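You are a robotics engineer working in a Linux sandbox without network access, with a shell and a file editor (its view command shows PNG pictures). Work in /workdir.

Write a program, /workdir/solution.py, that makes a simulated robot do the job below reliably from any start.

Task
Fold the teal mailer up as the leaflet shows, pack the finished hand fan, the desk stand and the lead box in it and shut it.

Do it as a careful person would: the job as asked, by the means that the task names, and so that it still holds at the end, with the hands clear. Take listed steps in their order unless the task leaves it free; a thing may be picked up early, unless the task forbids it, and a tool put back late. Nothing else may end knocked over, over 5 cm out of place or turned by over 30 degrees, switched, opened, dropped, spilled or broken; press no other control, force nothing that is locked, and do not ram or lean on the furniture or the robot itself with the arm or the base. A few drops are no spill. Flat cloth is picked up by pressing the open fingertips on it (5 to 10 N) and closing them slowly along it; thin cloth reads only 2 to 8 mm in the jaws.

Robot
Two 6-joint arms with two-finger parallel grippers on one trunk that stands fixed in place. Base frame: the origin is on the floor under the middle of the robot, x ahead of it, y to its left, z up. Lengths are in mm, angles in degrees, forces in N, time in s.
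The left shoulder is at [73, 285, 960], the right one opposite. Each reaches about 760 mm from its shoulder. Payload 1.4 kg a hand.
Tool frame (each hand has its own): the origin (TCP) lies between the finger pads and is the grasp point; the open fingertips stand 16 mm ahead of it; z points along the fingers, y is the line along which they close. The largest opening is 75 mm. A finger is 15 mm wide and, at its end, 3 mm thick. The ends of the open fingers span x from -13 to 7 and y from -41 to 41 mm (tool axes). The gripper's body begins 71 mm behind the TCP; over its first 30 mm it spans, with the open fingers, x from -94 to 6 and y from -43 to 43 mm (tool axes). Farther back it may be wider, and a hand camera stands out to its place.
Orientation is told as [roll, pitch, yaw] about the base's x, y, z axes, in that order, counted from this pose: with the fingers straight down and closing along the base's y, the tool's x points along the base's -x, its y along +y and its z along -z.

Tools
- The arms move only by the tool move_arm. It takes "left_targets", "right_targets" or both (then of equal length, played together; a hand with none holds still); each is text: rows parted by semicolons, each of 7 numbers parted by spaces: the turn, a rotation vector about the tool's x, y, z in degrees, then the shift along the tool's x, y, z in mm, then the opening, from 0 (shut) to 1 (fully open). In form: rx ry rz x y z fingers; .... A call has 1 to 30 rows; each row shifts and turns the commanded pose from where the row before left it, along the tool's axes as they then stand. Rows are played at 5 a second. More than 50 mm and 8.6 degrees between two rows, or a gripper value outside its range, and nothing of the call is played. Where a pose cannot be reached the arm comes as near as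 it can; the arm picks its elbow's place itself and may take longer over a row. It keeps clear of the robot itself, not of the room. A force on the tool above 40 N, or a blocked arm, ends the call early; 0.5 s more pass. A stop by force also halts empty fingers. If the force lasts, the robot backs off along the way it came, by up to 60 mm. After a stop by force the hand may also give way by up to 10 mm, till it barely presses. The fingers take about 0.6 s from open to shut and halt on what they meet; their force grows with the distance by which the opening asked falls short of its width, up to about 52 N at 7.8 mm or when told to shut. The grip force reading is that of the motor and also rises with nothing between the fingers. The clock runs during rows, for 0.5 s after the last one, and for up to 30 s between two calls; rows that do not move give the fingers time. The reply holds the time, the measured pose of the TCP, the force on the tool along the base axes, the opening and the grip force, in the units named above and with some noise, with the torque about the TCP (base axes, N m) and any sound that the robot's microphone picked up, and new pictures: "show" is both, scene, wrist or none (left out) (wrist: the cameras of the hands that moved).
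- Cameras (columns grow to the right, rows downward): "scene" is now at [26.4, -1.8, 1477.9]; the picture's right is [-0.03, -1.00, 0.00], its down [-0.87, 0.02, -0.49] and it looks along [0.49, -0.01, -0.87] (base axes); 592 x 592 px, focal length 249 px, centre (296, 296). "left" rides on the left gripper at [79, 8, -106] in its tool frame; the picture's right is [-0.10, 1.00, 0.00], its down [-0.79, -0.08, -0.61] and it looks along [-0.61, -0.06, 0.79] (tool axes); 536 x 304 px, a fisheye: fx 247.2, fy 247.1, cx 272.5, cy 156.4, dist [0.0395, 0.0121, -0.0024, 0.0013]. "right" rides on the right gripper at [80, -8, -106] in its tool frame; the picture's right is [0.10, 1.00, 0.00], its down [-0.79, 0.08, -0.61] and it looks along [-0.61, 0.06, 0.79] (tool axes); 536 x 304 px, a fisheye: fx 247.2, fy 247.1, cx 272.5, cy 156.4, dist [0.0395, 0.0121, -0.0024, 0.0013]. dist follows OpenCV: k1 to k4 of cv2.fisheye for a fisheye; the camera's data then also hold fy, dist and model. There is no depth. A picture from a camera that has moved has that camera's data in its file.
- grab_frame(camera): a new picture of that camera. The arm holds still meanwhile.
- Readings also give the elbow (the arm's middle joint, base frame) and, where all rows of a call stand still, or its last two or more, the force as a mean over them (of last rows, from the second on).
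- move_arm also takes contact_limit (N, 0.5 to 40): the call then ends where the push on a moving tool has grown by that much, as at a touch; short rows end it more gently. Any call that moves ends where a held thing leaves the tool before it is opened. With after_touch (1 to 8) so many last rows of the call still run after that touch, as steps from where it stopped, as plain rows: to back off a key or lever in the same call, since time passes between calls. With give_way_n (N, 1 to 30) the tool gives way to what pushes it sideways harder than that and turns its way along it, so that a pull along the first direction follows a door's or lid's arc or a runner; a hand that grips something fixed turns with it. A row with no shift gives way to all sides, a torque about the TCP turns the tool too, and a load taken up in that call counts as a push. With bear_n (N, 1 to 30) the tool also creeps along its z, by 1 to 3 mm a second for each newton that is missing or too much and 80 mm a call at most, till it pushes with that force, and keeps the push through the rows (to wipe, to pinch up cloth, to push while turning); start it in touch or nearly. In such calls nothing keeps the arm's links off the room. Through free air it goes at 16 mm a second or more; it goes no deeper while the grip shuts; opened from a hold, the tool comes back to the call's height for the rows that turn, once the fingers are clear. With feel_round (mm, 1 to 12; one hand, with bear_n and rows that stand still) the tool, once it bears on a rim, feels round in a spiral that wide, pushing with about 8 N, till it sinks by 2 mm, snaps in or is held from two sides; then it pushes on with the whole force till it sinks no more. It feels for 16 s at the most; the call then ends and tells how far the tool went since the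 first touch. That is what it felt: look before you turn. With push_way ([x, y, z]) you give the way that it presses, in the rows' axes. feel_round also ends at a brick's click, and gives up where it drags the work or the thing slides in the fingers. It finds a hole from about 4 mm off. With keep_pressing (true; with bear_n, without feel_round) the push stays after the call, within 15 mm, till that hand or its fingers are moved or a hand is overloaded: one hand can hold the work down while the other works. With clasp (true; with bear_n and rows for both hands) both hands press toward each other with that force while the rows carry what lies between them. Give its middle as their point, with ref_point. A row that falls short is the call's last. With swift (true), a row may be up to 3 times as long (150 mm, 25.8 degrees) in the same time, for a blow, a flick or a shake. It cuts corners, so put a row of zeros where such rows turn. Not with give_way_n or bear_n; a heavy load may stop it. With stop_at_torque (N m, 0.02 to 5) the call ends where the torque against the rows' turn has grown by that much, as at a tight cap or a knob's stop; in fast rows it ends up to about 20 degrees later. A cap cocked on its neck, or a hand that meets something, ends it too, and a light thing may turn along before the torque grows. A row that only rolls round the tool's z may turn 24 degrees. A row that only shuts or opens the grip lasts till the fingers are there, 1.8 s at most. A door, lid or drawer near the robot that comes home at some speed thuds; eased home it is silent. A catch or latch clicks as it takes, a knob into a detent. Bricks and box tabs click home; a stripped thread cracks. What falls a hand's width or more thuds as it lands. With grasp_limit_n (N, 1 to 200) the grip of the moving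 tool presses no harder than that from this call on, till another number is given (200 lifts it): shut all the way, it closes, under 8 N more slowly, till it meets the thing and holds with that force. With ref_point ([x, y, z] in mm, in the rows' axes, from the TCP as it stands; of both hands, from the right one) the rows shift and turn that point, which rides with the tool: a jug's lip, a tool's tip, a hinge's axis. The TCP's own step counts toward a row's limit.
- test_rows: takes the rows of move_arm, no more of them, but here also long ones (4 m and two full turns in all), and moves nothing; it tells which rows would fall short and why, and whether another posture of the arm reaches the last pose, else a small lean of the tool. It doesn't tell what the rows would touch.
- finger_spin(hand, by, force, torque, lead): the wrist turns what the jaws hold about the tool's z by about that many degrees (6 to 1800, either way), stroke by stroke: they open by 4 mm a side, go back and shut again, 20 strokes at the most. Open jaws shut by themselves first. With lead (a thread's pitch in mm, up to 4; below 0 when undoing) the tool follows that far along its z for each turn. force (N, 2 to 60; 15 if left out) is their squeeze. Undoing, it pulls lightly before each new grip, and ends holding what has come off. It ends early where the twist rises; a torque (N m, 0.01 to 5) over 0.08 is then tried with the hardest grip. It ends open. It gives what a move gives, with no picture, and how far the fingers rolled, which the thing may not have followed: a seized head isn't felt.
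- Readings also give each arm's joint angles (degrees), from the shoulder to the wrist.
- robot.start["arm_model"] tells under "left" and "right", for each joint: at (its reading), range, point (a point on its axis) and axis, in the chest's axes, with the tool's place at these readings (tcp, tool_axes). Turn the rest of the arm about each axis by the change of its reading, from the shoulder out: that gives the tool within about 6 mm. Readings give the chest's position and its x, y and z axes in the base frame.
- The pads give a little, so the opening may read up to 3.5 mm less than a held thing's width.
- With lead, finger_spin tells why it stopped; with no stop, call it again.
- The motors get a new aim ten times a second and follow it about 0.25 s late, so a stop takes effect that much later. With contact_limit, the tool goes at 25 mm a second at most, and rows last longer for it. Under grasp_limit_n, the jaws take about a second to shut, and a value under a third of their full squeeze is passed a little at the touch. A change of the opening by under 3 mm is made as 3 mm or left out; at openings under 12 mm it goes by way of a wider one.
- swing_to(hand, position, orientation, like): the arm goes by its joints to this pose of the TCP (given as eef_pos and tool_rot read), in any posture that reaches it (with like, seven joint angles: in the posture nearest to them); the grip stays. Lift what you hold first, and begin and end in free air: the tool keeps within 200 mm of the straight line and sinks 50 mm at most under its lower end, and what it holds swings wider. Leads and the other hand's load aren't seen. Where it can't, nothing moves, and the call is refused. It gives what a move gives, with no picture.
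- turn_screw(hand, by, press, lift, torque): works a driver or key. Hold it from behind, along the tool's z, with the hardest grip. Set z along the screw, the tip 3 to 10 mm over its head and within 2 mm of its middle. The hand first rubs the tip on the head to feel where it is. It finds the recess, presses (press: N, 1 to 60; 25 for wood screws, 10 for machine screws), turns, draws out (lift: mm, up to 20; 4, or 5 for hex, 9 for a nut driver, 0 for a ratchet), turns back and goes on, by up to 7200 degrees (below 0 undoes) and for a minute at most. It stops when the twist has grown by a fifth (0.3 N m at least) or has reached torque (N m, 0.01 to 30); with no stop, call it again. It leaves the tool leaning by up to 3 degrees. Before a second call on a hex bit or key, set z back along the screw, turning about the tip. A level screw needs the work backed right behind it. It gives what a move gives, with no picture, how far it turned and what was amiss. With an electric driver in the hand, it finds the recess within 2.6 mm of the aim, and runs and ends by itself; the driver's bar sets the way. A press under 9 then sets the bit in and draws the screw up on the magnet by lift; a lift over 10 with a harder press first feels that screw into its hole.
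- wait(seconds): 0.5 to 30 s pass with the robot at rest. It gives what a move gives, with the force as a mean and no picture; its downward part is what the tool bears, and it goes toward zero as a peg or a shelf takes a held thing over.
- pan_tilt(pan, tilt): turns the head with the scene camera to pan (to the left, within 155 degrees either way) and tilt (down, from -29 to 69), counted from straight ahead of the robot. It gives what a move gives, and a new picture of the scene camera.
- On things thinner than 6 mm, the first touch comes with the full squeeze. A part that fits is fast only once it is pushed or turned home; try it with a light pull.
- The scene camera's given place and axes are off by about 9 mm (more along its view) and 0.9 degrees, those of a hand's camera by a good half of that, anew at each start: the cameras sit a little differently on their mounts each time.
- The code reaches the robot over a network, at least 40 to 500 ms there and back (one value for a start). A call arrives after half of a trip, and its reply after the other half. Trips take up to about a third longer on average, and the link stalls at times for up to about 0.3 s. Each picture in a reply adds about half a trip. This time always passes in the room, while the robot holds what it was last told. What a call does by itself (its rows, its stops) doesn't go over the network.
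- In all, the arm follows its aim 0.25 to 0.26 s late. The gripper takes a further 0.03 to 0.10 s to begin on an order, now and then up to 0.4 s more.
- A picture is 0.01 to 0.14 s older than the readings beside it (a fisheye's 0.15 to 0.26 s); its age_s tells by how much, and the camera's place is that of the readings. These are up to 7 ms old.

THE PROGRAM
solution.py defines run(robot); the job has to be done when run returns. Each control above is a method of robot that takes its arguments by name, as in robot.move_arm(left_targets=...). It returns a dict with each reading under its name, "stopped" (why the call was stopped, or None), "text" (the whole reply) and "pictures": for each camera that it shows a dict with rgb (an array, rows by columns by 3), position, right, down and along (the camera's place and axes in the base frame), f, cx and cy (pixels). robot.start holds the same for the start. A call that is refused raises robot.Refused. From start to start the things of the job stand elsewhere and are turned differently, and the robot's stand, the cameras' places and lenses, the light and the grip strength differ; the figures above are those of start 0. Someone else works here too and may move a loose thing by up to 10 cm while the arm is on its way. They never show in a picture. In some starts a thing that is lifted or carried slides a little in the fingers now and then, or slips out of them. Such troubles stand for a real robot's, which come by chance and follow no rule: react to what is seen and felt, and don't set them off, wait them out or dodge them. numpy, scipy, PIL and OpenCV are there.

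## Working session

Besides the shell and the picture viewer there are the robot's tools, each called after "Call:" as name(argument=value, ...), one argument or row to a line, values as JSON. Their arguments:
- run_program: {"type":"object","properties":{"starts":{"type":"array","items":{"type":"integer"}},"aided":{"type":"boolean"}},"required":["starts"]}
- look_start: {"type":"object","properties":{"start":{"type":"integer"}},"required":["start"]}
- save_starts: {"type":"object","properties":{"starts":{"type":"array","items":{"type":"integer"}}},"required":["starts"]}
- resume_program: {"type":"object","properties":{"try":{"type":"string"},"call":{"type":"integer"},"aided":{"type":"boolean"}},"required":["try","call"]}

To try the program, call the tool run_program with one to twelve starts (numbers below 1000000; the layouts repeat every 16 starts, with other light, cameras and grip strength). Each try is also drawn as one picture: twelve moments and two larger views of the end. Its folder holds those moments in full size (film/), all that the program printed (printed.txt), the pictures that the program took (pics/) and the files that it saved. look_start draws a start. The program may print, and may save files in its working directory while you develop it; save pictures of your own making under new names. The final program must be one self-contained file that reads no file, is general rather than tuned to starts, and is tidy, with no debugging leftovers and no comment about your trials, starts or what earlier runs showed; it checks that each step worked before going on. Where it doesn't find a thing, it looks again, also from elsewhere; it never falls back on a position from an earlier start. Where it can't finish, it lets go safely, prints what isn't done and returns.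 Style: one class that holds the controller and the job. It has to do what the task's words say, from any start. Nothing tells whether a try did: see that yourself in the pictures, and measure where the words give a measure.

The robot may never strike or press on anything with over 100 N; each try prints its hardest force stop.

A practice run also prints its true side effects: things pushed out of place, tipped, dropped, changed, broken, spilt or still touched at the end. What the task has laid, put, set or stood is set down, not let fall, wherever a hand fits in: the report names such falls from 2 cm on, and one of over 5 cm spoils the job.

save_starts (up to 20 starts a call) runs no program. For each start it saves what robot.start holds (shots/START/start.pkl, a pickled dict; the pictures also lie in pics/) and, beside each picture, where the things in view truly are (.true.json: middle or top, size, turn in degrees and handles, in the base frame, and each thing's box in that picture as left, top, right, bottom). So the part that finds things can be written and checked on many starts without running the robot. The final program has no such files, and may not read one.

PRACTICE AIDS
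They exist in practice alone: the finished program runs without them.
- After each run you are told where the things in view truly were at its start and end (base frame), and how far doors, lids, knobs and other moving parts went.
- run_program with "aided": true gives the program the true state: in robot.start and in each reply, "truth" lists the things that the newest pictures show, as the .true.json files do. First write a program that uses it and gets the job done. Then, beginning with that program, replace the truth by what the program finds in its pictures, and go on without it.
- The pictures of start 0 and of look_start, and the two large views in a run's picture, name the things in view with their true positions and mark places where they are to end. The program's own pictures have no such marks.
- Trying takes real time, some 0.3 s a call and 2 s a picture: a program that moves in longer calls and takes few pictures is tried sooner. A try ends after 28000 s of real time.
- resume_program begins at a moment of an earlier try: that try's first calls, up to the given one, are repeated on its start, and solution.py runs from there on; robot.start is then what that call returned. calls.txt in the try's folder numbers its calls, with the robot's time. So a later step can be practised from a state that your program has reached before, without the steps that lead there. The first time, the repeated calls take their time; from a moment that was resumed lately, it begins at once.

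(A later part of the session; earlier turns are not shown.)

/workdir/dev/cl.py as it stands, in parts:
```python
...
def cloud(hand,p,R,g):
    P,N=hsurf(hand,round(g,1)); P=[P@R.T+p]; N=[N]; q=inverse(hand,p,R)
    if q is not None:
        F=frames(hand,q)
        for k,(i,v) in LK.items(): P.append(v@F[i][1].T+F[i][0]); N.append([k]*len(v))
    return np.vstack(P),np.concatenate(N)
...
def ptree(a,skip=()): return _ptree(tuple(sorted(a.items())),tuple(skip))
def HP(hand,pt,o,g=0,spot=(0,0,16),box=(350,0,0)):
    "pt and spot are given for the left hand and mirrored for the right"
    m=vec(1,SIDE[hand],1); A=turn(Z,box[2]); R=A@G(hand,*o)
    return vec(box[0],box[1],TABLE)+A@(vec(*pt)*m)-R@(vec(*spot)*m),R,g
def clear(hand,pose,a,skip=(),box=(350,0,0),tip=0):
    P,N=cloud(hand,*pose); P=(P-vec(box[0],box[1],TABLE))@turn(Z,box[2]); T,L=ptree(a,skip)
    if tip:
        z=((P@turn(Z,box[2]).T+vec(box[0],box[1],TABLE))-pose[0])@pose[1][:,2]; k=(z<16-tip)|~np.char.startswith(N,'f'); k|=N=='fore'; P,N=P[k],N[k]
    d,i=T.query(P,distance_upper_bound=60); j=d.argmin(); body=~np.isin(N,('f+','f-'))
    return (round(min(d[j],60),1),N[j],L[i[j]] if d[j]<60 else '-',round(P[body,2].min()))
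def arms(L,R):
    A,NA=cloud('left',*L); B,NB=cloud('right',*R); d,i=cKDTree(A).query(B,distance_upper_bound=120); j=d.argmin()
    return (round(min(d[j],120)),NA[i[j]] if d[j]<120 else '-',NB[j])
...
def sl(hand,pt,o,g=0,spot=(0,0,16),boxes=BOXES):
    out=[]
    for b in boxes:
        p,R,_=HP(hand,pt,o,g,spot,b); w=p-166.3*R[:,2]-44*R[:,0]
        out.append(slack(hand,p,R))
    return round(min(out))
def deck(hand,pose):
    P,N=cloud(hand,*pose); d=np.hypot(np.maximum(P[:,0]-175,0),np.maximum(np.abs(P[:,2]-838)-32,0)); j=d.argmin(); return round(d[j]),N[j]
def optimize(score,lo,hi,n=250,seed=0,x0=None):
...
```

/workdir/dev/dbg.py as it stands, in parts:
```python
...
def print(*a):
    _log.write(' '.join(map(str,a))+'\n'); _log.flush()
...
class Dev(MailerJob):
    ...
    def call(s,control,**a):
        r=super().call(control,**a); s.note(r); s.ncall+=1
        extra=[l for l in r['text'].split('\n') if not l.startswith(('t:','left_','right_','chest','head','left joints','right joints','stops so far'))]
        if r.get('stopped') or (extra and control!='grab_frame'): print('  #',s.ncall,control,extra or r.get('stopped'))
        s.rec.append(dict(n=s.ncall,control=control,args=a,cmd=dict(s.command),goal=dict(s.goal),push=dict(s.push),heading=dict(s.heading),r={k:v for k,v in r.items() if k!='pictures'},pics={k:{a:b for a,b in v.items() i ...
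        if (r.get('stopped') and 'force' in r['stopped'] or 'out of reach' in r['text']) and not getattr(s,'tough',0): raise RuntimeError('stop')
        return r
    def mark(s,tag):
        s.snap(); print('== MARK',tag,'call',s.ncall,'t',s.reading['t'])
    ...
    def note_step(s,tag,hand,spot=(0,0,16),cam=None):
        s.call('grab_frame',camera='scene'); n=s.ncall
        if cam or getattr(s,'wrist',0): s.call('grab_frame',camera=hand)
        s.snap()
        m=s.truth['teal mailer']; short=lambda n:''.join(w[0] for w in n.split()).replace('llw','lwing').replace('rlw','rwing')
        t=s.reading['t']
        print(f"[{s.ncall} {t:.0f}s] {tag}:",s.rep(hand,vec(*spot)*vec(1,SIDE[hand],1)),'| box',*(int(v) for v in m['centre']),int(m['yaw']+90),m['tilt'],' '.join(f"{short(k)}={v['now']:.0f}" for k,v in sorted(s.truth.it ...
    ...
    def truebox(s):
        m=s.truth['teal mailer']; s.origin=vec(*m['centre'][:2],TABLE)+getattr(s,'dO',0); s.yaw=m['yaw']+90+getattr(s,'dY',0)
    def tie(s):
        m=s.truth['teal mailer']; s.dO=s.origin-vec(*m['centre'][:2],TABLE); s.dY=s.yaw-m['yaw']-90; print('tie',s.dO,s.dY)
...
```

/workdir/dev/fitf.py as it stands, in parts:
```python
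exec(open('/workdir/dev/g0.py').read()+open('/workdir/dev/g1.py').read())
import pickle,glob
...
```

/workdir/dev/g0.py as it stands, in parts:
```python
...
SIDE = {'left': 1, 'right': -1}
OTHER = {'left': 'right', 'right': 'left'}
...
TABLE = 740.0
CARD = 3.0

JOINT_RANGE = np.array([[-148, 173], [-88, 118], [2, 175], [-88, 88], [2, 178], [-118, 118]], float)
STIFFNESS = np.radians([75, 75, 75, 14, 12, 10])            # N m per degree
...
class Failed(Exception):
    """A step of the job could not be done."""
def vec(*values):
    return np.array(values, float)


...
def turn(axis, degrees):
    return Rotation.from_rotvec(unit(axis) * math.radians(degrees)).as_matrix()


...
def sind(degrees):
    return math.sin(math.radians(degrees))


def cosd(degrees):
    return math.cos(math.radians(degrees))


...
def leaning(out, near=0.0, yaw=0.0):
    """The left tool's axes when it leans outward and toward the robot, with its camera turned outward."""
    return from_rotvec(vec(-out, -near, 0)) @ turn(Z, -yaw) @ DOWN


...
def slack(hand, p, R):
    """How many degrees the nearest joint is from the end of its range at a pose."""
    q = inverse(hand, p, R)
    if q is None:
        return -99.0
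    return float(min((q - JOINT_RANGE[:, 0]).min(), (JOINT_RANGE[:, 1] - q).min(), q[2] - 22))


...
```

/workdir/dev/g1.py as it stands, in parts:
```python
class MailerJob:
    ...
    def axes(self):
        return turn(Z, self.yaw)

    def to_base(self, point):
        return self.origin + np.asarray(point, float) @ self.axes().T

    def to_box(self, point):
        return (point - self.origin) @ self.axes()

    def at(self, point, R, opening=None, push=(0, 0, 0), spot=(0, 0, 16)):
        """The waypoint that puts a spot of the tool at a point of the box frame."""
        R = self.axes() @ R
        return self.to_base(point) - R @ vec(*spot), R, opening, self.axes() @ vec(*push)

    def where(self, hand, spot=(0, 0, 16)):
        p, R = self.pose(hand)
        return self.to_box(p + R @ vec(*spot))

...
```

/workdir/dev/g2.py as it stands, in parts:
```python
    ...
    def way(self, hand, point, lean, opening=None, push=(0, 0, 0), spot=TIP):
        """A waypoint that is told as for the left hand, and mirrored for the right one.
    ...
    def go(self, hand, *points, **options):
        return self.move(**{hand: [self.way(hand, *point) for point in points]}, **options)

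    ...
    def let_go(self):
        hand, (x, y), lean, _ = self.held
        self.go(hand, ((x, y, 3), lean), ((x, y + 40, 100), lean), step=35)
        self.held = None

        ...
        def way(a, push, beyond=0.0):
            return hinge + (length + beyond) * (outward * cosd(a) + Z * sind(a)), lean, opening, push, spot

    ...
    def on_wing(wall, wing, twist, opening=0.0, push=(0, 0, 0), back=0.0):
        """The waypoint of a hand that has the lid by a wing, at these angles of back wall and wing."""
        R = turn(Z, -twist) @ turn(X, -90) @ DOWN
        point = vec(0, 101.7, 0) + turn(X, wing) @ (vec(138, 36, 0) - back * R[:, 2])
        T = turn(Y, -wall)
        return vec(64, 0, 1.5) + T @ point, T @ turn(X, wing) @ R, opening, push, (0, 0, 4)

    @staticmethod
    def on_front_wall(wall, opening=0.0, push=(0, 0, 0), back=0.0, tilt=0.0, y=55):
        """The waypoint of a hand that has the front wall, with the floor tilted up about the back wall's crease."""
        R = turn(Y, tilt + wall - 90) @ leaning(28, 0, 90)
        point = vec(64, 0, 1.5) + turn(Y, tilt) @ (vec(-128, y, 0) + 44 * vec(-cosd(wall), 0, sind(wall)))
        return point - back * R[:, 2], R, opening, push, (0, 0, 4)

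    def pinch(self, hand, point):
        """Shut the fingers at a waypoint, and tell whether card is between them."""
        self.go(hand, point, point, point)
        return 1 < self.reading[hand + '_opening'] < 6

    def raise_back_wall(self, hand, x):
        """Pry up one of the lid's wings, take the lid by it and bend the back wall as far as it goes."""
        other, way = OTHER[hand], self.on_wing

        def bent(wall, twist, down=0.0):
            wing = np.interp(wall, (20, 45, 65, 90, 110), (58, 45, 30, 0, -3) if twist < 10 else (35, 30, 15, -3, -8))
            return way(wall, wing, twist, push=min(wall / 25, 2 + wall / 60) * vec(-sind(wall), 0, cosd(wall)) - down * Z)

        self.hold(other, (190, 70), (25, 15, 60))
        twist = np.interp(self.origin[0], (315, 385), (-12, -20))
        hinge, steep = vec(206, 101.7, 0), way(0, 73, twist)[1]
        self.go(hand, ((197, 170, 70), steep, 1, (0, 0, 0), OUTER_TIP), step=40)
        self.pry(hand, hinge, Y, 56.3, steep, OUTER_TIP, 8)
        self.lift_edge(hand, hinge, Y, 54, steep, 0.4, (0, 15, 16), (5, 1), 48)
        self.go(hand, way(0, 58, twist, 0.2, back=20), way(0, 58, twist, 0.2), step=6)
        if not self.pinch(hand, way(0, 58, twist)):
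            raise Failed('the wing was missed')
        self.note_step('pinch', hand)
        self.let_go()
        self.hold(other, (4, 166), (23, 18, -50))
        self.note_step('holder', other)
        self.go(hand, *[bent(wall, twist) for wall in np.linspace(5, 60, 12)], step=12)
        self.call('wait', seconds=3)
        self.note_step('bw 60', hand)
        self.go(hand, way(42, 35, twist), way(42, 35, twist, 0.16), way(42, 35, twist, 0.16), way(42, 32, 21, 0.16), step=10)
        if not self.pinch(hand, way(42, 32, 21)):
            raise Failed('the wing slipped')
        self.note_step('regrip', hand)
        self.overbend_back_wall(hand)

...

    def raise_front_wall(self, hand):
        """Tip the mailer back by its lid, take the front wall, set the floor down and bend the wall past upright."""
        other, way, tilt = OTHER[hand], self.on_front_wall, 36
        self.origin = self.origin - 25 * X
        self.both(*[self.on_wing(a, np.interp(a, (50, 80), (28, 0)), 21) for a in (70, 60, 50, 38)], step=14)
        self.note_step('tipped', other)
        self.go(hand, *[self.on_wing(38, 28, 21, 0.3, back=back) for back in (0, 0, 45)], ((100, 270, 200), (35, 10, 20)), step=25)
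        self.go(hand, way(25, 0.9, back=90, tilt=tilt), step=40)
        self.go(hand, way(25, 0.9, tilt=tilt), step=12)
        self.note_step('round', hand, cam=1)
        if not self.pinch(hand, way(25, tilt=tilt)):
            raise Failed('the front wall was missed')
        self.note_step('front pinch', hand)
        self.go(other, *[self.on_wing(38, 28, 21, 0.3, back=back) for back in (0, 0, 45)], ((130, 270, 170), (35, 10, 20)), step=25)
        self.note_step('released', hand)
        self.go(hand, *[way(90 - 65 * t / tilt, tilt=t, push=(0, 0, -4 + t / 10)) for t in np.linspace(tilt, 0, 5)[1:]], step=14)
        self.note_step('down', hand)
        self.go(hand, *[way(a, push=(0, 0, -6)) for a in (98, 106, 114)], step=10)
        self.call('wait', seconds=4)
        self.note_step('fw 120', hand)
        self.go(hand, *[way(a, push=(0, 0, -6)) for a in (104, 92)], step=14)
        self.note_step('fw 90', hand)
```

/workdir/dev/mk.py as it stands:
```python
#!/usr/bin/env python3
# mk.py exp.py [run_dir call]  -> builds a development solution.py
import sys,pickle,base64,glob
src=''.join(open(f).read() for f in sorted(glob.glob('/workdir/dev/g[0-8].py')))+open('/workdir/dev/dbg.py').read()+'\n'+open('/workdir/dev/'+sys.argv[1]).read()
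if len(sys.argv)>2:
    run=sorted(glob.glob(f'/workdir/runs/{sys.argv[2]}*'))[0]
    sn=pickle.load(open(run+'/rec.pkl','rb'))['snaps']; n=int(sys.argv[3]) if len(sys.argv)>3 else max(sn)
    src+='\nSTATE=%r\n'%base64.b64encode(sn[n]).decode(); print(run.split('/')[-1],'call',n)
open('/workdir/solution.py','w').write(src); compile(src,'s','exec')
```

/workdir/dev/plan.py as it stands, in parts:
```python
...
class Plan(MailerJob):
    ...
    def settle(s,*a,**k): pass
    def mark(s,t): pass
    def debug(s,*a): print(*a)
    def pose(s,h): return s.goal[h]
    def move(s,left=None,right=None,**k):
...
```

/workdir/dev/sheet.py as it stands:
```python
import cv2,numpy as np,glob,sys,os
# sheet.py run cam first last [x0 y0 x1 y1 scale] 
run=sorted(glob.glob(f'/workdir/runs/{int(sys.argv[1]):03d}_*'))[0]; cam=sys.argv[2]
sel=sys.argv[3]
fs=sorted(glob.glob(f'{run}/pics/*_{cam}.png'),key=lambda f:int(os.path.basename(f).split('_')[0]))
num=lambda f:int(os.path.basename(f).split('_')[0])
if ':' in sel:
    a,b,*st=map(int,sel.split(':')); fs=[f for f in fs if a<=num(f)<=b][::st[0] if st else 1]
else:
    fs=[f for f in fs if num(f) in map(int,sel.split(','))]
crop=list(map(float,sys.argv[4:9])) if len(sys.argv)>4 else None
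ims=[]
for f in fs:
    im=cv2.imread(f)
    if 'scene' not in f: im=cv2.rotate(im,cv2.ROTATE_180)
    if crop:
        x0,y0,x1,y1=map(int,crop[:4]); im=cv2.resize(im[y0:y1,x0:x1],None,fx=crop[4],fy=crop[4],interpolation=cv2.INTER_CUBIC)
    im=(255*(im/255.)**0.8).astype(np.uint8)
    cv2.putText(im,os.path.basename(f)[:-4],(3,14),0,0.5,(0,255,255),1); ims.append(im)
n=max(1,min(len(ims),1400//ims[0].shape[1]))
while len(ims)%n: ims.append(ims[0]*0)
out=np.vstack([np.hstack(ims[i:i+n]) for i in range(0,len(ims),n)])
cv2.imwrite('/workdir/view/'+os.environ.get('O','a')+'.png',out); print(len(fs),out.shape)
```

```bash
cd /workdir; cat runs/042_start0/log.txt
```

```text
[55 86s] edge 28: l [205.9 147.7  33.5] e=[-0.1 -3.7  7. ] r=0.5 F=[-0.3  5.1 -1.2] o=75.0 | box 382 -6 742 2 0 lwing=28
[58 90s] left: l [208.  165.1  18.2] e=[ 2.  -3.4  4. ] r=1.0 F=[ 4.4 -1.2 -0.2] o=74.6 | box 382 -6 742 2 0 lwing=12
[64 100s] edge 48: l [206.1 138.   42.5] e=[0.1 0.1 2.4] r=0.8 F=[-1.6  1.3 -2.8] o=30.2 | box 382 -6 742 2 0 lwing=47
[67 104s] pinch: l [214.3 118.5  30.7] e=[8.1 3.7 8.2] r=1.4 F=[-4.5  4.3  4.3] o=2.2 | box 383 -5 742 1 0 lwing=57
[74 116s] holder: r [   3.6 -166.6    3.3] e=[-0.4 -0.6  0.3] r=0.8 F=[-3.9 -4.  19.2] o=0.0 | box 384 -13 741 1 0 lwing=56
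[77 124s] bw 60: l [127.2 124.3 135.2] e=[4.1 2.  3.7] r=4.4 F=[ 1.2  0.6 -0.5] o=2.1 | box 374 -10 749 5 3 bw=41 lwing=31 l=16 rfe=2 row=3
[80 130s] regrip: l [163.2 129.8 102.2] e=[8.6 7.1 1.5] r=1.8 F=[-1.5  2.5  0.7] o=2.2 | box 385 -9 745 1 2 bw=28 lwing=32 l=13
[82 133s] bw 78: l [ 98.7 135.3 134.8] e=[9.3 8.9 2. ] r=2.1 F=[5.7 4.1 1.5] o=2.2 | box 385 -9 746 1 2 lwing=8 l=12 row=2
[84 135s] bw 102: l [ 44.8 140.6 129. ] e=[ 6.1 14.2 -3.8] r=2.3 F=[2.6 9.4 6.3] o=2.2 | box 384 -9 742 1 0 lwing=-2 l=8
[86 138s] bw 126: l [-15.2 140.8 104.2] e=[-3.4 14.5 -7.5] r=3.5 F=[-2.6 14.2  9.2] o=2.2 | box 383 -11 741 2 0 lwing=-6
[88 140s] bw 150: l [-47.6 138.4  71.1] e=[ 2.4 12.2 -0.3] r=2.4 F=[-2.8 14.6 11.1] o=2.3 | box 386 -14 741 2 0 lbe=-9 lwing=-6 l=12 rbe=-9
[90 148s] held: l [-49.6 137.5  69.1] e=[ 0.4 11.3 -2.2] r=2.8 F=[-4.1 12.9 10.2] o=2.3 | box 386 -14 741 2 0 lbe=-19 lwing=-6 l=8 rbe=-19
[92 152s] back: l [ 84.6 133.3 131.7] e=[ 8.4  6.8 -3. ] r=3.0 F=[-1.7  1.1  1.3] o=2.1 | box 394 -16 741 1 0 lbe=-7 rbe=-7
== MARK end call 92 t 151.5
```

```bash
cd /workdir; cat > dev/t.py <<'E'
exec(open('/workdir/dev/plan.py').read())
def fw(wall,out,y,tilt=0,r=44):
    R = turn(Y, tilt + wall - 90) @ leaning(out, 0, 90)
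    point = vec(64, 0, 1.5) + turn(Y, tilt) @ (vec(-128, y, 0) + r * vec(-cosd(wall), 0, sind(wall)))
    return point,R,0,(0,0,0),(0,0,4)
for out,y in ((28,55),(35,70),(40,80),(45,80)):
  for x in (340,390):
    s=Plan((x,0,0)); row=[]
    for wall,tilt in ((25,36),(60,0),(90,0),(120,0),(135,0),(143,0)):
        p,R,_,_=s.way('right',*fw(wall,out,y,tilt))
        P,N=cloud('right',p,R,0); P=P-vec(x,0,TABLE); k=(P[:,2]>20)&(P[:,2]<245)&(np.abs(P[:,1])<np.where((P[:,2]>85)&(P[:,2]<180),155,105))
        a=np.degrees(np.arctan2(P[k,0]-64,P[k,2])).max()
        row.append(f"{wall}: s{slack('right',p,R):.0f} d{deck('right',(p,R,0))[0]} low{clear('right',(p,R,0),{},(),(x,0,0))[3]} lid{a:.0f}")
    print(out,y,x,' | '.join(row))
E
python3 dev/t.py; python3 dev/sheet.py 42 scene 77:92 170 130 470 400 1.1
```

```text
28 55 340 25: s28 d41 low143 lid-31 | 60: s19 d0 low66 lid-36 | 90: s42 d58 low85 lid-9 | 120: s41 d115 low66 lid25 | 135: s18 d127 low41 lid48 | 143: s5 d131 low27 lid64
28 55 390 25: s35 d85 low143 lid-31 | 60: s25 d30 low66 lid-34 | 90: s52 d108 low85 lid-8 | 120: s30 d165 low66 lid26 | 135: s4 d175 low41 lid49 | 143: s-16 d179 low27 lid65
35 70 340 25: s20 d41 low139 lid-31 | 60: s10 d0 low62 lid-35 | 90: s35 d58 low76 lid-9 | 120: s44 d113 low55 lid25 | 135: s24 d127 low38 lid48 | 143: s11 d131 low24 lid64
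35 70 390 25: s28 d85 low139 lid-31 | 60: s18 d28 low62 lid-33 | 90: s46 d108 low76 lid-8 | 120: s36 d163 low55 lid26 | 135: s11 d175 low38 lid49 | 143: s-5 d179 low24 lid63
40 80 340 25: s16 d41 low129 lid-31 | 60: s6 d0 low53 lid-35 | 90: s30 d58 low65 lid-11 | 120: s40 d110 low45 lid25 | 135: s27 d127 low31 lid49 | 143: s15 d131 low22 lid58
40 80 390 25: s24 d85 low129 lid-31 | 60: s14 d27 low53 lid-35 | 90: s42 d108 low65 lid-11 | 120: s39 d160 low45 lid26 | 135: s14 d175 low31 lid48 | 143: s-0 d179 low22 lid57
45 80 340 25: s13 d41 low119 lid-31 | 60: s3 d0 low43 lid-37 | 90: s27 d58 low53 lid-13 | 120: s36 d108 low35 lid25 | 135: s31 d127 low23 lid47 | 143: s19 d131 low15 lid54
45 80 390 25: s22 d85 low119 lid-31 | 60: s12 d27 low43 lid-37 | 90: s39 d108 low53 lid-13 | 120: s36 d158 low35 lid25 | 135: s19 d175 low23 lid47 | 143: s4 d179 low15 lid52
2 (297, 660, 3)
```

View /workdir/view/a.png

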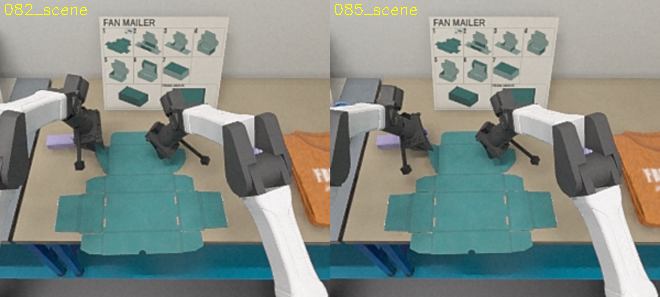

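```bash
cd /workdir
python3 - <<'E'
s=open('dev/g2.py').read()
s=s[:s.index("    def raise_front_wall")]
open('dev/g2.py','w').write(s)
E
cat > dev/g3.py <<'E'
    def note_grip(self, hand):
        """Note how the hand lies on the front wall while the floor is on the table."""
        p, R = self.pose(hand)
        R = self.axes().T @ R
        normal = R[:, 1] * np.sign(R[0, 1])
        T = turn(Y, math.degrees(math.atan2(normal[0], normal[2])))
        self.grip = hand, T.T @ (self.to_box(p) - FRONT_CREASE), T.T @ R

    def steady(self, wall=90, down=8, lift=0, brace=(0, 0, 0)):
        """The waypoint of the hand that holds the mailer by its front wall."""
        _, p, R = self.grip
        T = turn(Y, wall)
        return self.at(FRONT_CREASE + T @ p + lift * Z, T @ R, 0, vec(*brace) - down * Z, (0, 0, 0))

    def steer(self, *points, **options):
        return self.move(**{self.grip[0]: points}, **options)

    def shift_box(self, x, y):
        """Slide the mailer to a place by its front wall, square to the robot."""
        self.steer(self.steady(down=2), step=10)
        self.origin, self.yaw = vec(x, y, TABLE), 0.0
        self.steer(self.steady(down=2), self.steady(), step=14)
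        self.locate()
        self.note_grip(self.grip[0])
        self.steer(self.steady())

    def raise_front_wall(self, hand):
        """Tip the mailer back by its lid, take the front wall, set the floor down and bend the wall past upright."""
        other, way, tilt = OTHER[hand], self.on_front_wall, 36
        self.let_go()
        self.go(other, *[self.on_wing(a, np.interp(a, (50, 80), (22, 0)), 21) for a in (75, 62, 50)], step=14)
        self.note_step('tipped', other)
        self.go(hand, way(25, 0.9, back=90, tilt=tilt), step=40)
        self.go(hand, way(25, 0.9, tilt=tilt), step=12)
        self.note_step('round', hand, cam=1)
        if not self.pinch(hand, way(25, tilt=tilt)):
            raise Failed('the front wall was missed')
        self.note_step('front pinch', hand)
        self.go(other, *[self.on_wing(50, 22, 21, 0.3, back=back) for back in (0, 0, 45)], ((110, 290, 170), (35, 10, 20)), step=25)
        self.note_step('released', hand)
        self.go(hand, *[way(90 - 65 * t / tilt, tilt=t, push=(0, 0, -9 + t / 4)) for t in np.linspace(tilt, 0, 5)[1:]], step=12)
        self.locate()
        self.note_grip(hand)
        self.note_step('down', hand)
        self.steer(*[self.steady(a, 9) for a in (90, 100, 110, 122)], step=10)
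        self.call('wait', seconds=5)
        self.note_step('fw 120', hand)
        self.steer(self.steady(105, 6), self.steady(90, 4), step=14)
        self.note_step('fw 90', hand)

    def fold_ears(self, hand):
        """Push the two ears on this hand's side far in, so that they spring back to about square."""
        lean = (35, 10, 0)
        for end in (1, -1):
            def way(a, radius=44, up=0.0, force=0.0):
                along, inward = vec(-end * sind(a), cosd(a), 0), vec(-end * cosd(a), -sind(a), 0)
                return vec(64 * end, 109.8, 32 + up) + radius * along - 7 * inward, lean, 0, force * inward

            self.go(hand, (vec(92 * end, 215, 110), lean, 0), (vec(92 * end, 200, 45), lean), step=35)
            self.go(hand, way(-22, 50), *[way(a, force=1.5 + a / 50) for a in range(0, 151, 15)], step=12)
            self.call('wait', seconds=4)
            self.note_step(f'ear {end}', hand, cam=1)
            self.go(hand, way(120), way(90, up=15), (vec(0, 175, 105), lean), step=20)
            self.note_step('ear left', hand)

    def roll_side_wall(self, hand):
        """Raise a side panel, roll its inner wall over the ears and squeeze it home."""
        def way(outer, top, lean, opening=0.0, reach=45.0, force=0.0, off=3.0):
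            angles = outer + top * vec(0, 0.5, 1)
            along = np.array([vec(0, cosd(a), sind(a)) for a in angles])
            normal = np.cross(X, along[2])
            point = vec(-22, 113.3, 1.5) + vec(65, 6.7, reach) @ along - off * normal
            return point, (lean, 18, 0), opening, force * normal, (0, -37.5 * opening, 16)

        lean = (52, 10, 0)
        self.go(hand, ((-35, 280, 110), lean, 0), step=35)
        self.steer(self.steady(down=0, lift=48), step=14)
        self.go(hand, ((-35, 275, 14), lean), ((-35, 228, 12), lean), step=14)
        self.note_step('under', hand, cam=1)
        self.move(**{hand: [self.way(hand, (-35, 222, 22), lean)], self.grip[0]: [self.steady(down=9)]}, step=10)
        self.note_step('lowered', hand, cam=1)
        self.go(hand, way(25, 6, 52, force=1, off=10), way(45, 18, 50, force=2, off=6), way(65, 28, 42, force=2.5), step=12)
        self.note_step('65', hand)
        self.go(hand, way(82, 38, 32, force=3), way(90, 55, 20, 0.4, force=3.5), step=12)
        self.note_step('90', hand)
        self.go(hand, way(92, 75, 5, 0.7, force=4), way(92, 95, -8, 0.85, force=4.5), step=10)
        self.note_step('over', hand, cam=1)
        self.go(hand, way(90, 115, -12, 0.8, force=5), way(90, 135, -10, 0.68, force=5), step=8)
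        self.note_step('astride', hand, cam=1)
        final = (-22, 110, 24), (0, 18, 0), 0, (0, 0, -3)
        self.go(hand, ((-22, 105, 27), (-5, 18, 0), 0.45, (0, 0, -3)), final, final, final, step=8)
        self.note_step('squeezed', hand, cam=1)
        self.call('wait', seconds=2)
        self.go(hand, ((-22, 110, 24), (0, 18, 0), 0.5), ((-22, 110, 24), (0, 18, 0), 0.5), step=8)
        self.note_step('opened', hand, cam=1)
        self.go(hand, ((-40, 115, 110), (0, 18, 0)), ((-40, 260, 150), (20, 10, 0)), step=30)
        self.note_step('left', hand)
E
python3 - <<'E'
s=open('/workdir/dev/g0.py').read()
s=s.replace("CARD = 3.0\n","CARD = 3.0\nFRONT_CREASE = np.array([-64, 0, 1.5])\n")
open('/workdir/dev/g0.py','w').write(s)
s=open('/workdir/dev/dbg.py').read()
s=s.replace("    def tie(s):","    def locate(s):\n        s.call('grab_frame',camera='scene'); s.truebox()\n    def tie(s):")
open('/workdir/dev/dbg.py','w').write(s)
s=open('/workdir/dev/plan.py').read()
s=s.replace("    def mark(s,t): pass","    def mark(s,t): pass\n    def locate(s): pass\n    def pinch(s,h,p): s.go(h,p); return True")
open('/workdir/dev/plan.py','w').write(s)
E
cat > dev/t.py <<'E'
exec(open('/workdir/dev/plan.py').read())
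s=Plan((375,-40,0)); s.a.update(bw=86,fw=90); s.skip=('base','lfe','lbe','low','lwt','liw')
s.go('right',s.on_front_wall(90)); s.note_grip('right'); s.worst={}
s.fold_ears('left'); s.a.update(lfe=85,lbe=85); s.roll_side_wall('left')
E
python3 dev/t.py
```

```text
ear 1        {arms: 94, plate, f-root, slack: 19, l, -109, 441, 193, deck: 96, cam, l, box: 0.1, f-root, lid, l, 35, 75, 32, low: 62, l}
ear left     {arms: 106, plate, f-root, slack: 55, l, 0, 175, 105, deck: 90, cam, l, box: 0.3, f-root, llw, l, 22, 93, 32, low: 62, l}
ear -1       {arms: 83, plate, f-root, slack: 28, l, -92, 200, 45, deck: 0, cam, l, box: 6.6, f+root, llw, l, -19, 105, 32, low: 62, l}
ear left     {arms: 101, plate, f-root, slack: 48, l, -20, 116, 47, deck: 54, cam, l, box: 5.0, f-root, llw, l, -13, 136, 66, low: 62, l}
under        {arms: 120, -, f+, slack: 35, l, -35, 280, 110, deck: 43, cam, l, box: 1.1, f+, fw, r, -64, -49, 58, low: 27, l}
lowered      {arms: 120, -, f+, slack: 35, l, -35, 225, 17, deck: 43, cam, l, box: 1.0, f+, fw, r, -64, -49, 34, low: 32, l}
65           {arms: 120, -, f+, slack: 35, l, -22, 221, 46, deck: 44, cam, l, box: 47.2, f-root, llw, l, -22, 142, 112, low: 59, l}
90           {arms: 70, f-, f-root, slack: 43, l, -21, 121, 112, deck: 58, cam, l, box: 22.7, f+root, llw, l, -21, 89, 95, low: 131, l}
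over         {arms: 14, m5, m5, slack: 46, l, -22, 92, 72, deck: 51, cam, l, box: 24.5, f-root, lid, l, -22, 92, 72, low: 114, l}
astride      {arms: 2, m5, m5, slack: 45, l, -22, 94, 59, deck: 39, cam, l, box: 21.2, f-, fw, l, -22, 98, 43, low: 84, l}
squeezed     {arms: 29, m5, m5, slack: 60, l, -22, 105, 27, deck: 39, cam, l, box: 16.3, f-, fw, l, -22, 110, 24, low: 71, l}
opened       {arms: 52, m5, m5, slack: 60, l, -22, 110, 24, deck: 39, cam, l, box: 16.3, f-, fw, l, -22, 110, 24, low: 71, l}
left         {arms: 52, m5, m5, slack: 43, l, -40, 260, 150, deck: 36, cam, l, box: 20.8, f-, fw, l, -28, 111, 52, low: 100, l}
```

```bash
cd /workdir; sed -i 's/leaning(28, 0, 90)/leaning(33, 0, 90)/; s/tilt=0.0, y=55)/tilt=0.0, y=68)/' dev/g2.py; cat > dev/t.py <<'E'
exec(open('/workdir/dev/plan.py').read())
box=(375,-40,0); s=Plan(box); H=s.way('right',*s.on_front_wall(90))[:3]
def tip(end,a,r=44):
    along, inward = vec(-end * sind(a), cosd(a), 0), vec(-end * cosd(a), -sind(a), 0)
    return vec(64 * end, 109.8, 32) + r * along - 7 * inward
for end in (1,-1):
  for lean in ((35,10,0),(35,20,-30),(40,10,-45),(30,25,-20),(35,30,0),(25,25,-45),(45,15,-20),(25,0,30),(30,0,60)):
    row=[]
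    for a in (-15,0,30,60,90,120,150):
        P=HP('left',tip(end,a),lean,0,box=box); A=dict(bw=86,fw=90,llw=5)
        c=clear('left',P,A,('base','lfe' if end<0 else 'lbe','low','lwt','liw'),box)
        row.append(f"{c[0]:.0f}{c[2]}")
    print(end,lean,' '.join(row),'arms',arms(P,H)[0],'slack',sl('left',tip(end,0),lean,boxes=[box]),'deck',deck('left',HP('left',tip(end,-20),lean,0,box=box)),'low',c[3])
E
python3 dev/t.py
```

```text
1 (35, 10, 0) 4llw 6llw 5llw 0llw 0llw 0llw 0lid arms 114 slack 56 deck (162, np.str_('cam')) low 62
1 (35, 20, -30) 6llw 13llw 22llw 19llw 6llw 0llw 0llw arms 110 slack 57 deck (146, np.str_('cam')) low 54
1 (40, 10, -45) 29llw 25llw 21llw 22llw 15llw 1llw 0llw arms 110 slack 50 deck (175, np.str_('cam')) low 30
1 (30, 25, -20) 2llw 8llw 15llw 10llw 0llw 0llw 0llw arms 105 slack 53 deck (136, np.str_('cam')) low 62
1 (35, 30, 0) 5llw 10llw 12llw 1llw 1llw 1llw 0llw arms 107 slack 47 deck (134, np.str_('cam')) low 56
1 (25, 25, -45) 1llw 5llw 19llw 22llw 14llw 1llw 0llw arms 70 slack 51 deck (146, np.str_('cam')) low 57
1 (45, 15, -20) 19llw 24llw 29llw 23llw 8llw 0llw 0llw arms 120 slack 46 deck (152, np.str_('cam')) low 49
1 (25, 0, 30) 0llw 0llw 0llw 0llw 0llw 0lid 0llw arms 105 slack 48 deck (195, np.str_('cam')) low 70
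1 (30, 0, 60) 0llw 0llw 0llw 0llw 0lid 0lid 0lid arms 83 slack 53 deck (230, np.str_('cam')) low 77
-1 (35, 10, 0) 40fw 42fw 34llw 14llw 4llw 5llw 10fw arms 105 slack 33 deck (0, np.str_('cam')) low 62
-1 (35, 20, -30) 41fw 40fw 37fw 36fw 26llw 16llw 1fw arms 108 slack 21 deck (0, np.str_('rod')) low 54
-1 (40, 10, -45) 40fw 39fw 38fw 36fw 29lbe 20lbe 2fw arms 111 slack 28 deck (16, np.str_('cam')) low 30
-1 (30, 25, -20) 42fw 40fw 38fw 34fw 21llw 14fw 0fw arms 98 slack 18 deck (0, np.str_('rod')) low 62
-1 (35, 30, 0) 41fw 42fw 39fw 34fw 20fw 8fw 0fw arms 106 slack 13 deck (0, np.str_('rod')) low 56
-1 (25, 25, -45) 39fw 38fw 37fw 35fw 26fw 8fw 0fw arms 86 slack 17 deck (0, np.str_('cam')) low 57
-1 (45, 15, -20) 42fw 41fw 38fw 36fw 20llw 7llw 5fw arms 120 slack 25 deck (0, np.str_('rod')) low 49
-1 (25, 0, 30) 32fw 33llw 20llw 1llw 0llw 1lid 1tf arms 70 slack 48 deck (24, np.str_('cam')) low 70
-1 (30, 0, 60) 32fw 34fw 32llw 14llw 7llw 1tf 0tf arms 42 slack 43 deck (59, np.str_('cam')) low 77
```

```bash
cd /workdir; cat > dev/t.py <<'E'
exec(open('/workdir/dev/plan.py').read())
box=(375,-40,0); s=Plan(box); H=s.way('right',*s.on_front_wall(90))[:3]; HT=cKDTree(cloud('right',*H)[0])
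def tip(end,a,r=44):
    along, inward = vec(-end * sind(a), cosd(a), 0), vec(-end * cosd(a), -sind(a), 0)
    return vec(64 * end, 109.8, 32) + r * along - 7 * inward
A=dict(bw=86,fw=90,llw=8)
end=int(sys.argv[1])
T,L=ptree(A,('base','lfe' if end<0 else 'lbe','low','lwt','liw')+(('fw',) if end<0 else ()))
def score(x):
    d=dict(box=99,arms=99,slack=99,deck=99,low=99)
    for a in (-25,20,60,100,135):
        lean=x[:3]+(x[3:]-x[:3])*np.clip(a/135,0,1)
        P=HP('left',tip(end,a),lean,0,box=box); C,N=cloud('left',*P); C=C[::3]; B=C-vec(box[0],box[1],TABLE)
        d['box']=min(d['box'],T.query(B,distance_upper_bound=40)[0].min()*1.5)
        if a>130: d['arms']=HT.query(C,distance_upper_bound=120)[0].min()-45
        d['slack']=min(d['slack'],slack('left',*P[:2]))
        d['deck']=min(d['deck'],np.hypot(np.maximum(C[:,0]-175,0),np.maximum(np.abs(C[:,2]-838)-32,0)).min())
        d['low']=min(d['low'],B[~np.isin(N[::3],('f+','f-')),2].min()-15)
    d['turn']=60-0.4*np.linalg.norm(x[3:]-x[:3])
    return d
optimize(score,(0,-25,-70)*2,(55,50,110)*2,n=260,x0=(40,25,-20,30,42,0) if end>0 else (35,-10,0,35,10,-10))
E
(python3 dev/t.py 1 & python3 dev/t.py -1; wait)
```

```text
[ 47.  29. -12.  43.  36. -43.] {'box': 22, 'arms': 73, 'slack': 31, 'deck': 66, 'low': 21, 'turn': 47}
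[19.  8. 81. 32. 24. 29.] {'box': 40, 'arms': 37, 'slack': 36, 'deck': 44, 'low': 50, 'turn': 38}
```

```bash
cd /workdir; python3 - <<'E'
s=open('dev/g3.py').read()
a=s.index("        lean = (35, 10, 0)\n"); b=s.index("    def roll_side_wall")
s=s[:a]+'''        for end, first, last in ((1, (46, 30, -15), (42, 36, -40)), (-1, (20, 8, 80), (32, 24, 30))):
            def way(a, radius=44, up=0.0, force=0.0):
                along, inward = vec(-end * sind(a), cosd(a), 0), vec(-end * cosd(a), -sind(a), 0)
                lean = first + (vec(*last) - first) * np.clip(a / 135, 0, 1)
                return vec(64 * end, 109.8, 32 + up) + radius * along - 7 * inward, lean, 0, force * inward

            self.go(hand, ((60 * end, 235, 115), first, 0), ((103 * end, 205, 50), first), step=35)
            self.go(hand, way(-35, 54), *[way(a, force=1.5 + a / 50) for a in range(0, 151, 15)], step=12)
            self.call('wait', seconds=4)
            self.note_step(f'ear {end}', hand, cam=1)
            self.go(hand, way(120), way(90, up=15), ((0, 185, 95), last), step=20)
            self.note_step('ear left', hand)

'''+s[b:]
open('dev/g3.py','w').write(s)
E
cat > dev/e16.py <<'E'
def exp(s):
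    s.truebox(); s.raise_front_wall('right'); s.shift_box(375,-40); s.note_step('shifted','right'); s.fold_ears('left')
E
python3 dev/mk.py e16.py 042_start0 92
```

```text
042_start0 call 92
```

Call:
resume_program(
  try="042_start0",
  call=92,
  aided=true,
)

```text
start 0: the program ran to its end; ended at 166 s after 8 calls; force stops 0; side effects: fan box left dust is still touched; picture: runs/043_start0/film.png
truly, at the start (base frame, mm): teal mailer middle [402.0, -107.0, 741.0], turned -88.0 degrees; finished hand fan middle [641.0, 224.0, 762.0], turned 95.0 degrees; teal mailer inside top [406.0, -107.0, 743.0], turned -88.0 degrees; desk stand middle [478.0, -407.0, 753.0], turned -51.0 degrees; lead box middle [575.0, -397.0, 751.0], turned 175.0 degrees; teal mailer left front ear middle [303.0, 29.0, 741.0], turned to -0.0 degrees (shut 90.0, open 0.0); teal mailer front wall middle [306.0, -109.0, 741.0], turned to 0.0 degrees (shut 90.0, open 0.0); teal mailer left outer wall middle [398.0, 39.0, 741.0], turned to 0.0 degrees (shut 90.0, open 0.0); teal mailer left wall top middle [397.0, 75.0, 741.0], turned to 0.0 degrees (shut 90.0, open 0.0); teal mailer left inner wall middle [396.0, 110.0, 741.0], turned to 0.0 degrees (shut 90.0, open 0.0); teal mailer left back ear middle [493.0, 35.0, 741.0], turned to 0.0 degrees (shut 90.0, open 0.0); folded orange t-shirt middle [510.0, -624.0, 769.0], turned -89.0 degrees; teal mailer right front ear middle [311.0, -248.0, 741.0], turned to -0.0 degrees (shut 90.0, open 0.0); folded orange t-shirt middle [516.0, -632.0, 749.0], turned -91.0 degrees; teal mailer back wall middle [499.0, -104.0, 741.0], turned to -0.0 degrees (shut 90.0, open 0.0); teal mailer right outer wall middle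 [406.0, -253.0, 741.0], turned to 0.0 degrees (shut 90.0, open 0.0)
truly, at the end (base frame, mm): teal mailer middle [410.0, -42.0, 760.0], turned -86.0 degrees; finished hand fan middle [641.0, 224.0, 762.0], turned 95.0 degrees; teal mailer inside top [414.0, -42.0, 760.0], turned -86.0 degrees; desk stand middle [478.0, -407.0, 753.0], turned -51.0 degrees; lead box middle [575.0, -397.0, 751.0], turned 175.0 degrees; teal mailer left lid wing middle [537.0, 93.0, 847.0], turned to 17.8 degrees (shut 90.0, open 0.0); teal mailer front wall middle [318.0, -50.0, 786.0], turned to 0.0 degrees (shut 90.0, open 0.0); teal mailer left back ear middle [482.0, 102.0, 766.0], turned to -6.3 degrees (shut 90.0, open 0.0); teal mailer right front ear middle [330.0, -188.0, 786.0], turned to 1.2 degrees (shut 90.0, open 0.0); teal mailer lid middle [552.0, -32.0, 841.0], turned to -0.8 degrees (shut 90.0, open 0.0); teal mailer left outer wall middle [399.0, 103.0, 761.0], turned to 0.6 degrees (shut 90.0, open 0.0); teal mailer right outer wall middle [422.0, -188.0, 759.0], turned to 0.4 degrees (shut 90.0, open 0.0); teal mailer left wall top middle [396.0, 139.0, 762.0], turned to 0.5 degrees (shut 90.0, open 0.0); teal mailer tuck flap middle [610.0, -27.0, 912.0], turned to 0.1 degrees (shut 90.0, open 0.0); teal mailer left inner wall middle [393.0, 174.0, 762.0], turned to -0.0 degrees (shut 90.0, open 0.0); teal mailer left front ear middle [308.0, 89.0, 787.0], turned to 0.6 degrees (shut 90.0, open 0.0)
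truly, parts that move: teal mailer left front ear turns from 90 (shut) to 0 (open) degrees: -0 at the start, -0 to 0.6 on the way, 0.6 at the end; teal mailer front wall turns from 90 (shut) to 0 (open) degrees: 0 at the start, 0 to 0 on the way, 0 at the end; teal mailer left outer wall turns from 90 (shut) to 0 (open) degrees: 0 at the start, -0.2 to 0.6 on the way, 0.6 at the end; teal mailer left wall top turns from 90 (shut) to 0 (open) degrees: 0 at the start, 0 to 0.5 on the way, 0.5 at the end; teal mailer left inner wall turns from 90 (shut) to 0 (open) degrees: 0 at the start, 0 to 0 on the way, -0 at the end; teal mailer left back ear turns from 90 (shut) to 0 (open) degrees: 0 at the start, -6.8 to 0.1 on the way, -6.3 at the end; teal mailer right front ear turns from 90 (shut) to 0 (open) degrees: -0 at the start, -0 to 4.3 on the way, 1.2 at the end; teal mailer back wall turns from 90 (shut) to 0 (open) degrees: -0 at the start, -0.1 to 67.2 on the way, 67.2 at the end
```

```bash
cd /workdir; cat runs/043_start0/log.txt
```

```text
[95 156s] tipped: l [146.  124.  115.5] e=[ 3.1 -0.7  5.6] r=1.8 F=[-3.7  0.1 -0.5] o=2.2 | box 412 -42 759 5 15 lbe=-6 lwing=18 rbe=-6
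[99 164s] round: r [-56.4 -58.3 107.6] e=[-0.4  3.1  1.2] r=1.1 F=[-1.2 -1.2  0.4] o=67.0 | box 410 -42 760 5 16 lbe=-6 lwing=18
EXC Failed('the front wall was missed') ['run:816', 'exp:822', 'raise_front_wall:703']
== MARK end call 100 t 166.1
```

```bash
cd /workdir; python3 - <<'E'
s=open('dev/g3.py').read()
s=s.replace("""        other, way, tilt = OTHER[hand], self.on_front_wall, 36
        self.let_go()
        self.go(other, *[self.on_wing(a, np.interp(a, (50, 80), (22, 0)), 21) for a in (75, 62, 50)], step=14)
        self.note_step('tipped', other)
        self.go(hand, way(25, 0.9, back=90, tilt=tilt), step=40)
        self.go(hand, way(25, 0.9, tilt=tilt), step=12)
""","""        other, way = OTHER[hand], self.on_front_wall
        self.let_go()
        self.origin, self.yaw = vec(345, 10 * SIDE[hand], TABLE), 0.0
        self.go(other, *[self.on_wing(a, np.interp(a, (38, 80), (28, 0)), 21) for a in (75, 62, 50, 37)], step=14)
        self.note_step('tipped', other)
        away = [self.way(other, *self.on_wing(37, 28, 21, 0.3, back=back)) for back in (0, 0, 50)]
        self.locate()
        tilt = self.tilt
        bend = 60 - tilt
        self.go(hand, way(bend, 0.9, back=90, tilt=tilt), step=40)
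        self.go(hand, way(bend, 0.9, tilt=tilt), step=12)
""")
s=s.replace("way(25, tilt=tilt)","way(bend, tilt=tilt)")
s=s.replace("""        self.go(other, *[self.on_wing(50, 22, 21, 0.3, back=back) for back in (0, 0, 45)], ((110, 290, 170), (35, 10, 20)), step=25)
""","""        self.move(**{other: away + [self.way(other, (110, 290, 170), (35, 10, 20))]}, step=25)
""")
s=s.replace("way(90 - 65 * t / tilt, tilt=t, push=(0, 0, -9 + t / 4))","way(90 - (90 - bend) * t / tilt, tilt=t, push=(0, 0, 9 * t / tilt - 9))")
open('dev/g3.py','w').write(s)
s=open('dev/dbg.py').read()
s=s.replace("s.call('grab_frame',camera='scene'); s.truebox()","s.call('grab_frame',camera='scene'); s.truebox(); s.tilt=s.truth['teal mailer']['tilt']; s.origin=s.to_base((-64*(1-cosd(s.tilt)),0,0))")
open('dev/dbg.py','w').write(s)
s=open('dev/g2.py').read()
s=s.replace("point = vec(0, 101.7, 0) + turn(X, wing) @ (vec(138, 36, 0) - back * R[:, 2])","point = vec(0, 101.7, 0) + turn(X, wing) @ (vec(138, 36 if twist < 10 else 30, 0) - back * R[:, 2])")
s=s.replace("way(42, 32, 21, 0.16), step=10)\n        if not self.pinch(hand, way(42, 32, 21)):","way(42, 32, 21, 0.16, back=-10), step=10)\n        if not self.pinch(hand, way(42, 32, 21, back=-10)):")
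open('dev/g2.py','w').write(s)
E
python3 dev/mk.py e16.py 042_start0 92
```

```text
042_start0 call 92
```

Call:
resume_program(
  try="042_start0",
  call=92,
  aided=true,
)

```text
start 0: the program ran to its end; ended at 225 s after 41 calls; force stops 0; side effects: fan box front is still touched; picture: runs/044_start0/film.png
truly, at the start (base frame, mm): teal mailer middle [402.0, -107.0, 741.0], turned -88.0 degrees; finished hand fan middle [641.0, 224.0, 762.0], turned 95.0 degrees; teal mailer inside top [406.0, -107.0, 743.0], turned -88.0 degrees; desk stand middle [478.0, -407.0, 753.0], turned -51.0 degrees; lead box middle [575.0, -397.0, 751.0], turned 175.0 degrees; teal mailer left front ear middle [303.0, 29.0, 741.0], turned to -0.0 degrees (shut 90.0, open 0.0); teal mailer front wall middle [306.0, -109.0, 741.0], turned to 0.0 degrees (shut 90.0, open 0.0); teal mailer left outer wall middle [398.0, 39.0, 741.0], turned to 0.0 degrees (shut 90.0, open 0.0); teal mailer left wall top middle [397.0, 75.0, 741.0], turned to 0.0 degrees (shut 90.0, open 0.0); teal mailer left inner wall middle [396.0, 110.0, 741.0], turned to 0.0 degrees (shut 90.0, open 0.0); teal mailer left back ear middle [493.0, 35.0, 741.0], turned to 0.0 degrees (shut 90.0, open 0.0); folded orange t-shirt middle [510.0, -624.0, 769.0], turned -89.0 degrees; teal mailer right front ear middle [311.0, -248.0, 741.0], turned to -0.0 degrees (shut 90.0, open 0.0); folded orange t-shirt middle [516.0, -632.0, 749.0], turned -91.0 degrees; teal mailer back wall middle [499.0, -104.0, 741.0], turned to -0.0 degrees (shut 90.0, open 0.0); teal mailer right outer wall middle [406.0, -253.0, 741.0], turned to 0.0 degrees (shut 90.0, open 0.0)
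truly, at the end (base frame, mm): teal mailer middle [375.0, -39.0, 741.0], turned -90.0 degrees; finished hand fan middle [641.0, 224.0, 762.0], turned 95.0 degrees; teal mailer inside top [379.0, -39.0, 743.0], turned -90.0 degrees; lead box middle [575.0, -397.0, 751.0], turned 175.0 degrees; teal mailer front wall middle [310.0, -39.0, 774.0], turned to 88.1 degrees (shut 90.0, open 0.0); teal mailer right front ear middle [311.0, -178.0, 773.0], turned to 0.9 degrees (shut 90.0, open 0.0); teal mailer right outer wall middle [376.0, -185.0, 742.0], turned to 0.4 degrees (shut 90.0, open 0.0); teal mailer left wall top middle [374.0, 143.0, 742.0], turned to 0.6 degrees (shut 90.0, open 0.0); teal mailer left inner wall middle [373.0, 178.0, 742.0], turned to -0.0 degrees (shut 90.0, open 0.0); teal mailer left front ear middle [337.0, 65.0, 774.0], turned to 101.3 degrees (shut 90.0, open 0.0); teal mailer left outer wall middle [374.0, 107.0, 742.0], turned to 0.1 degrees (shut 90.0, open 0.0); teal mailer left back ear middle [425.0, 73.0, 782.0], turned to 86.0 degrees (shut 90.0, open 0.0); teal mailer right wall top middle [376.0, -221.0, 742.0], turned to 1.0 degrees (shut 90.0, open 0.0); teal mailer left lid wing middle [488.0, 88.0, 860.0], turned to 9.8 degrees (shut 90.0, open 0.0); teal mailer back wall middle [453.0, -38.0, 771.0], turned to 64.7 degrees (shut 90.0, open 0.0); teal mailer right back ear middle [455.0, -177.0, 769.0], turned to -4.2 degrees (shut 90.0, open 0.0)
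truly, parts that move: teal mailer left front ear turns from 90 (shut) to 0 (open) degrees: -0 at the start, -0 to 172 on the way, 101.3 at the end; teal mailer front wall turns from 90 (shut) to 0 (open) degrees: 0 at the start, 0 to 122 on the way, 88.1 at the end; teal mailer left outer wall turns from 90 (shut) to 0 (open) degrees: 0 at the start, -0.1 to 0.8 on the way, 0.1 at the end; teal mailer left wall top turns from 90 (shut) to 0 (open) degrees: 0 at the start, 0 to 0.7 on the way, 0.6 at the end; teal mailer left inner wall turns from 90 (shut) to 0 (open) degrees: 0 at the start, 0 to 0 on the way, -0 at the end; teal mailer left back ear turns from 90 (shut) to 0 (open) degrees: 0 at the start, -6.8 to 148.1 on the way, 86 at the end; teal mailer right front ear turns from 90 (shut) to 0 (open) degrees: -0 at the start, -0 to 1.4 on the way, 0.9 at the end; teal mailer back wall turns from 90 (shut) to 0 (open) degrees: -0 at the start, -0 to 73.6 on the way, 64.7 at the end
```

```bash
cd /workdir; cat runs/044_start0/log.txt
```

```text
[95 156s] tipped: l [170.5 117.2  96.7] e=[ 5.  -1.1  7.7] r=2.0 F=[-3.   0.4 -0.3] o=3.6 | box 364 -44 775 6 31 lbe=-4 lwing=21 rbe=-4
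[100 165s] round: r [-63.9 -60.   97.3] e=[-2.4  1.4 -1.4] r=1.1 F=[-1.  -1.   0.4] o=67.0 | box 364 -43 776 6 32 lbe=-3 lwing=24 l=3
[102 167s] front pinch: r [-54.1 -56.3 105.1] e=[7.4 5.2 6.3] r=2.3 F=[-2.5 -2.7  2.5] o=2.2 | box 366 -42 782 6 39 fw=18 lbe=-3 lwing=24 l=3
[104 170s] released: r [-51.  -55.4 107.6] e=[10.5  6.   8.9] r=3.2 F=[-1.2 -1.3  3.1] o=2.1 | box 369 -41 784 5 40 bw=72 fw=16 lwing=10 rbe=-3
[107 173s] down: r [-64.9 -58.6  30.5] e=[ 5.8  3.1 -5. ] r=1.6 F=[-0.5  0.5  3.3] o=2.2 | box 361 -43 742 6 0 bw=71 fw=88 lwing=10 rbe=-4
[110 181s] fw 120: r [-47.  -57.6  26.3] e=[1.8 1.  0.2] r=0.2 F=[-1.4 -0.3  8.9] o=2.1 | box 361 -43 741 6 0 bw=62 fw=122 lwing=10 rbe=-4
[112 183s] fw 90: r [-65.7 -58.   31.1] e=[-1.5  0.7  0.6] r=1.0 F=[ 0.7 -1.3  4.3] o=2.1 | box 359 -45 741 6 0 bw=62 fw=90 lwing=10 rbe=-4
[117 187s] shifted: r [-63.6 -56.1  30.9] e=[-0.1  0.4  0. ] r=0.2 F=[ 1.2 -1.1  8.4] o=2.1 | box 366 -37 741 2 0 bw=64 fw=90 lwing=10 rbe=-4
[123 201s] ear 1: l [56.2 70.4 50.1] e=[20.3 -4.8 18.1] r=4.1 F=[-1.7  1.6  2.1] o=0.0 | box 368 -38 741 1 0 bw=62 fw=90 lbe=148 lwing=10
[125 204s] ear left: l [  5.5 184.4  98.5] e=[ 5.5 -0.6  3.5] r=0.8 F=[ 2.  -0.8 -0.9] o=0.0 | box 368 -37 741 1 0 bw=62 fw=90 lbe=86 lwing=10
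[131 222s] ear -1: l [-32.4  66.7  39.6] e=[ 3.6 -8.5  7.6] r=2.3 F=[4.  2.3 2.3] o=0.0 | box 375 -39 741 0 0 bw=65 fw=88 lbe=86 lfe=172 rbe=-4
[133 225s] ear left: l [  1.1 184.5  96.9] e=[ 1.1 -0.5  1.9] r=0.7 F=[ 2.3 -0.2 -0.4] o=0.0 | box 375 -39 741 0 0 bw=65 fw=88 lbe=86 lfe=101 lwing=10 rbe=-4
== MARK end call 133 t 224.6
```

```bash
cd /workdir; cat > dev/e17.py <<'E'
def exp(s):
    s.roll_side_wall('left')
E
python3 dev/mk.py e17.py 044_start0 133
```

```text
044_start0 call 133
```

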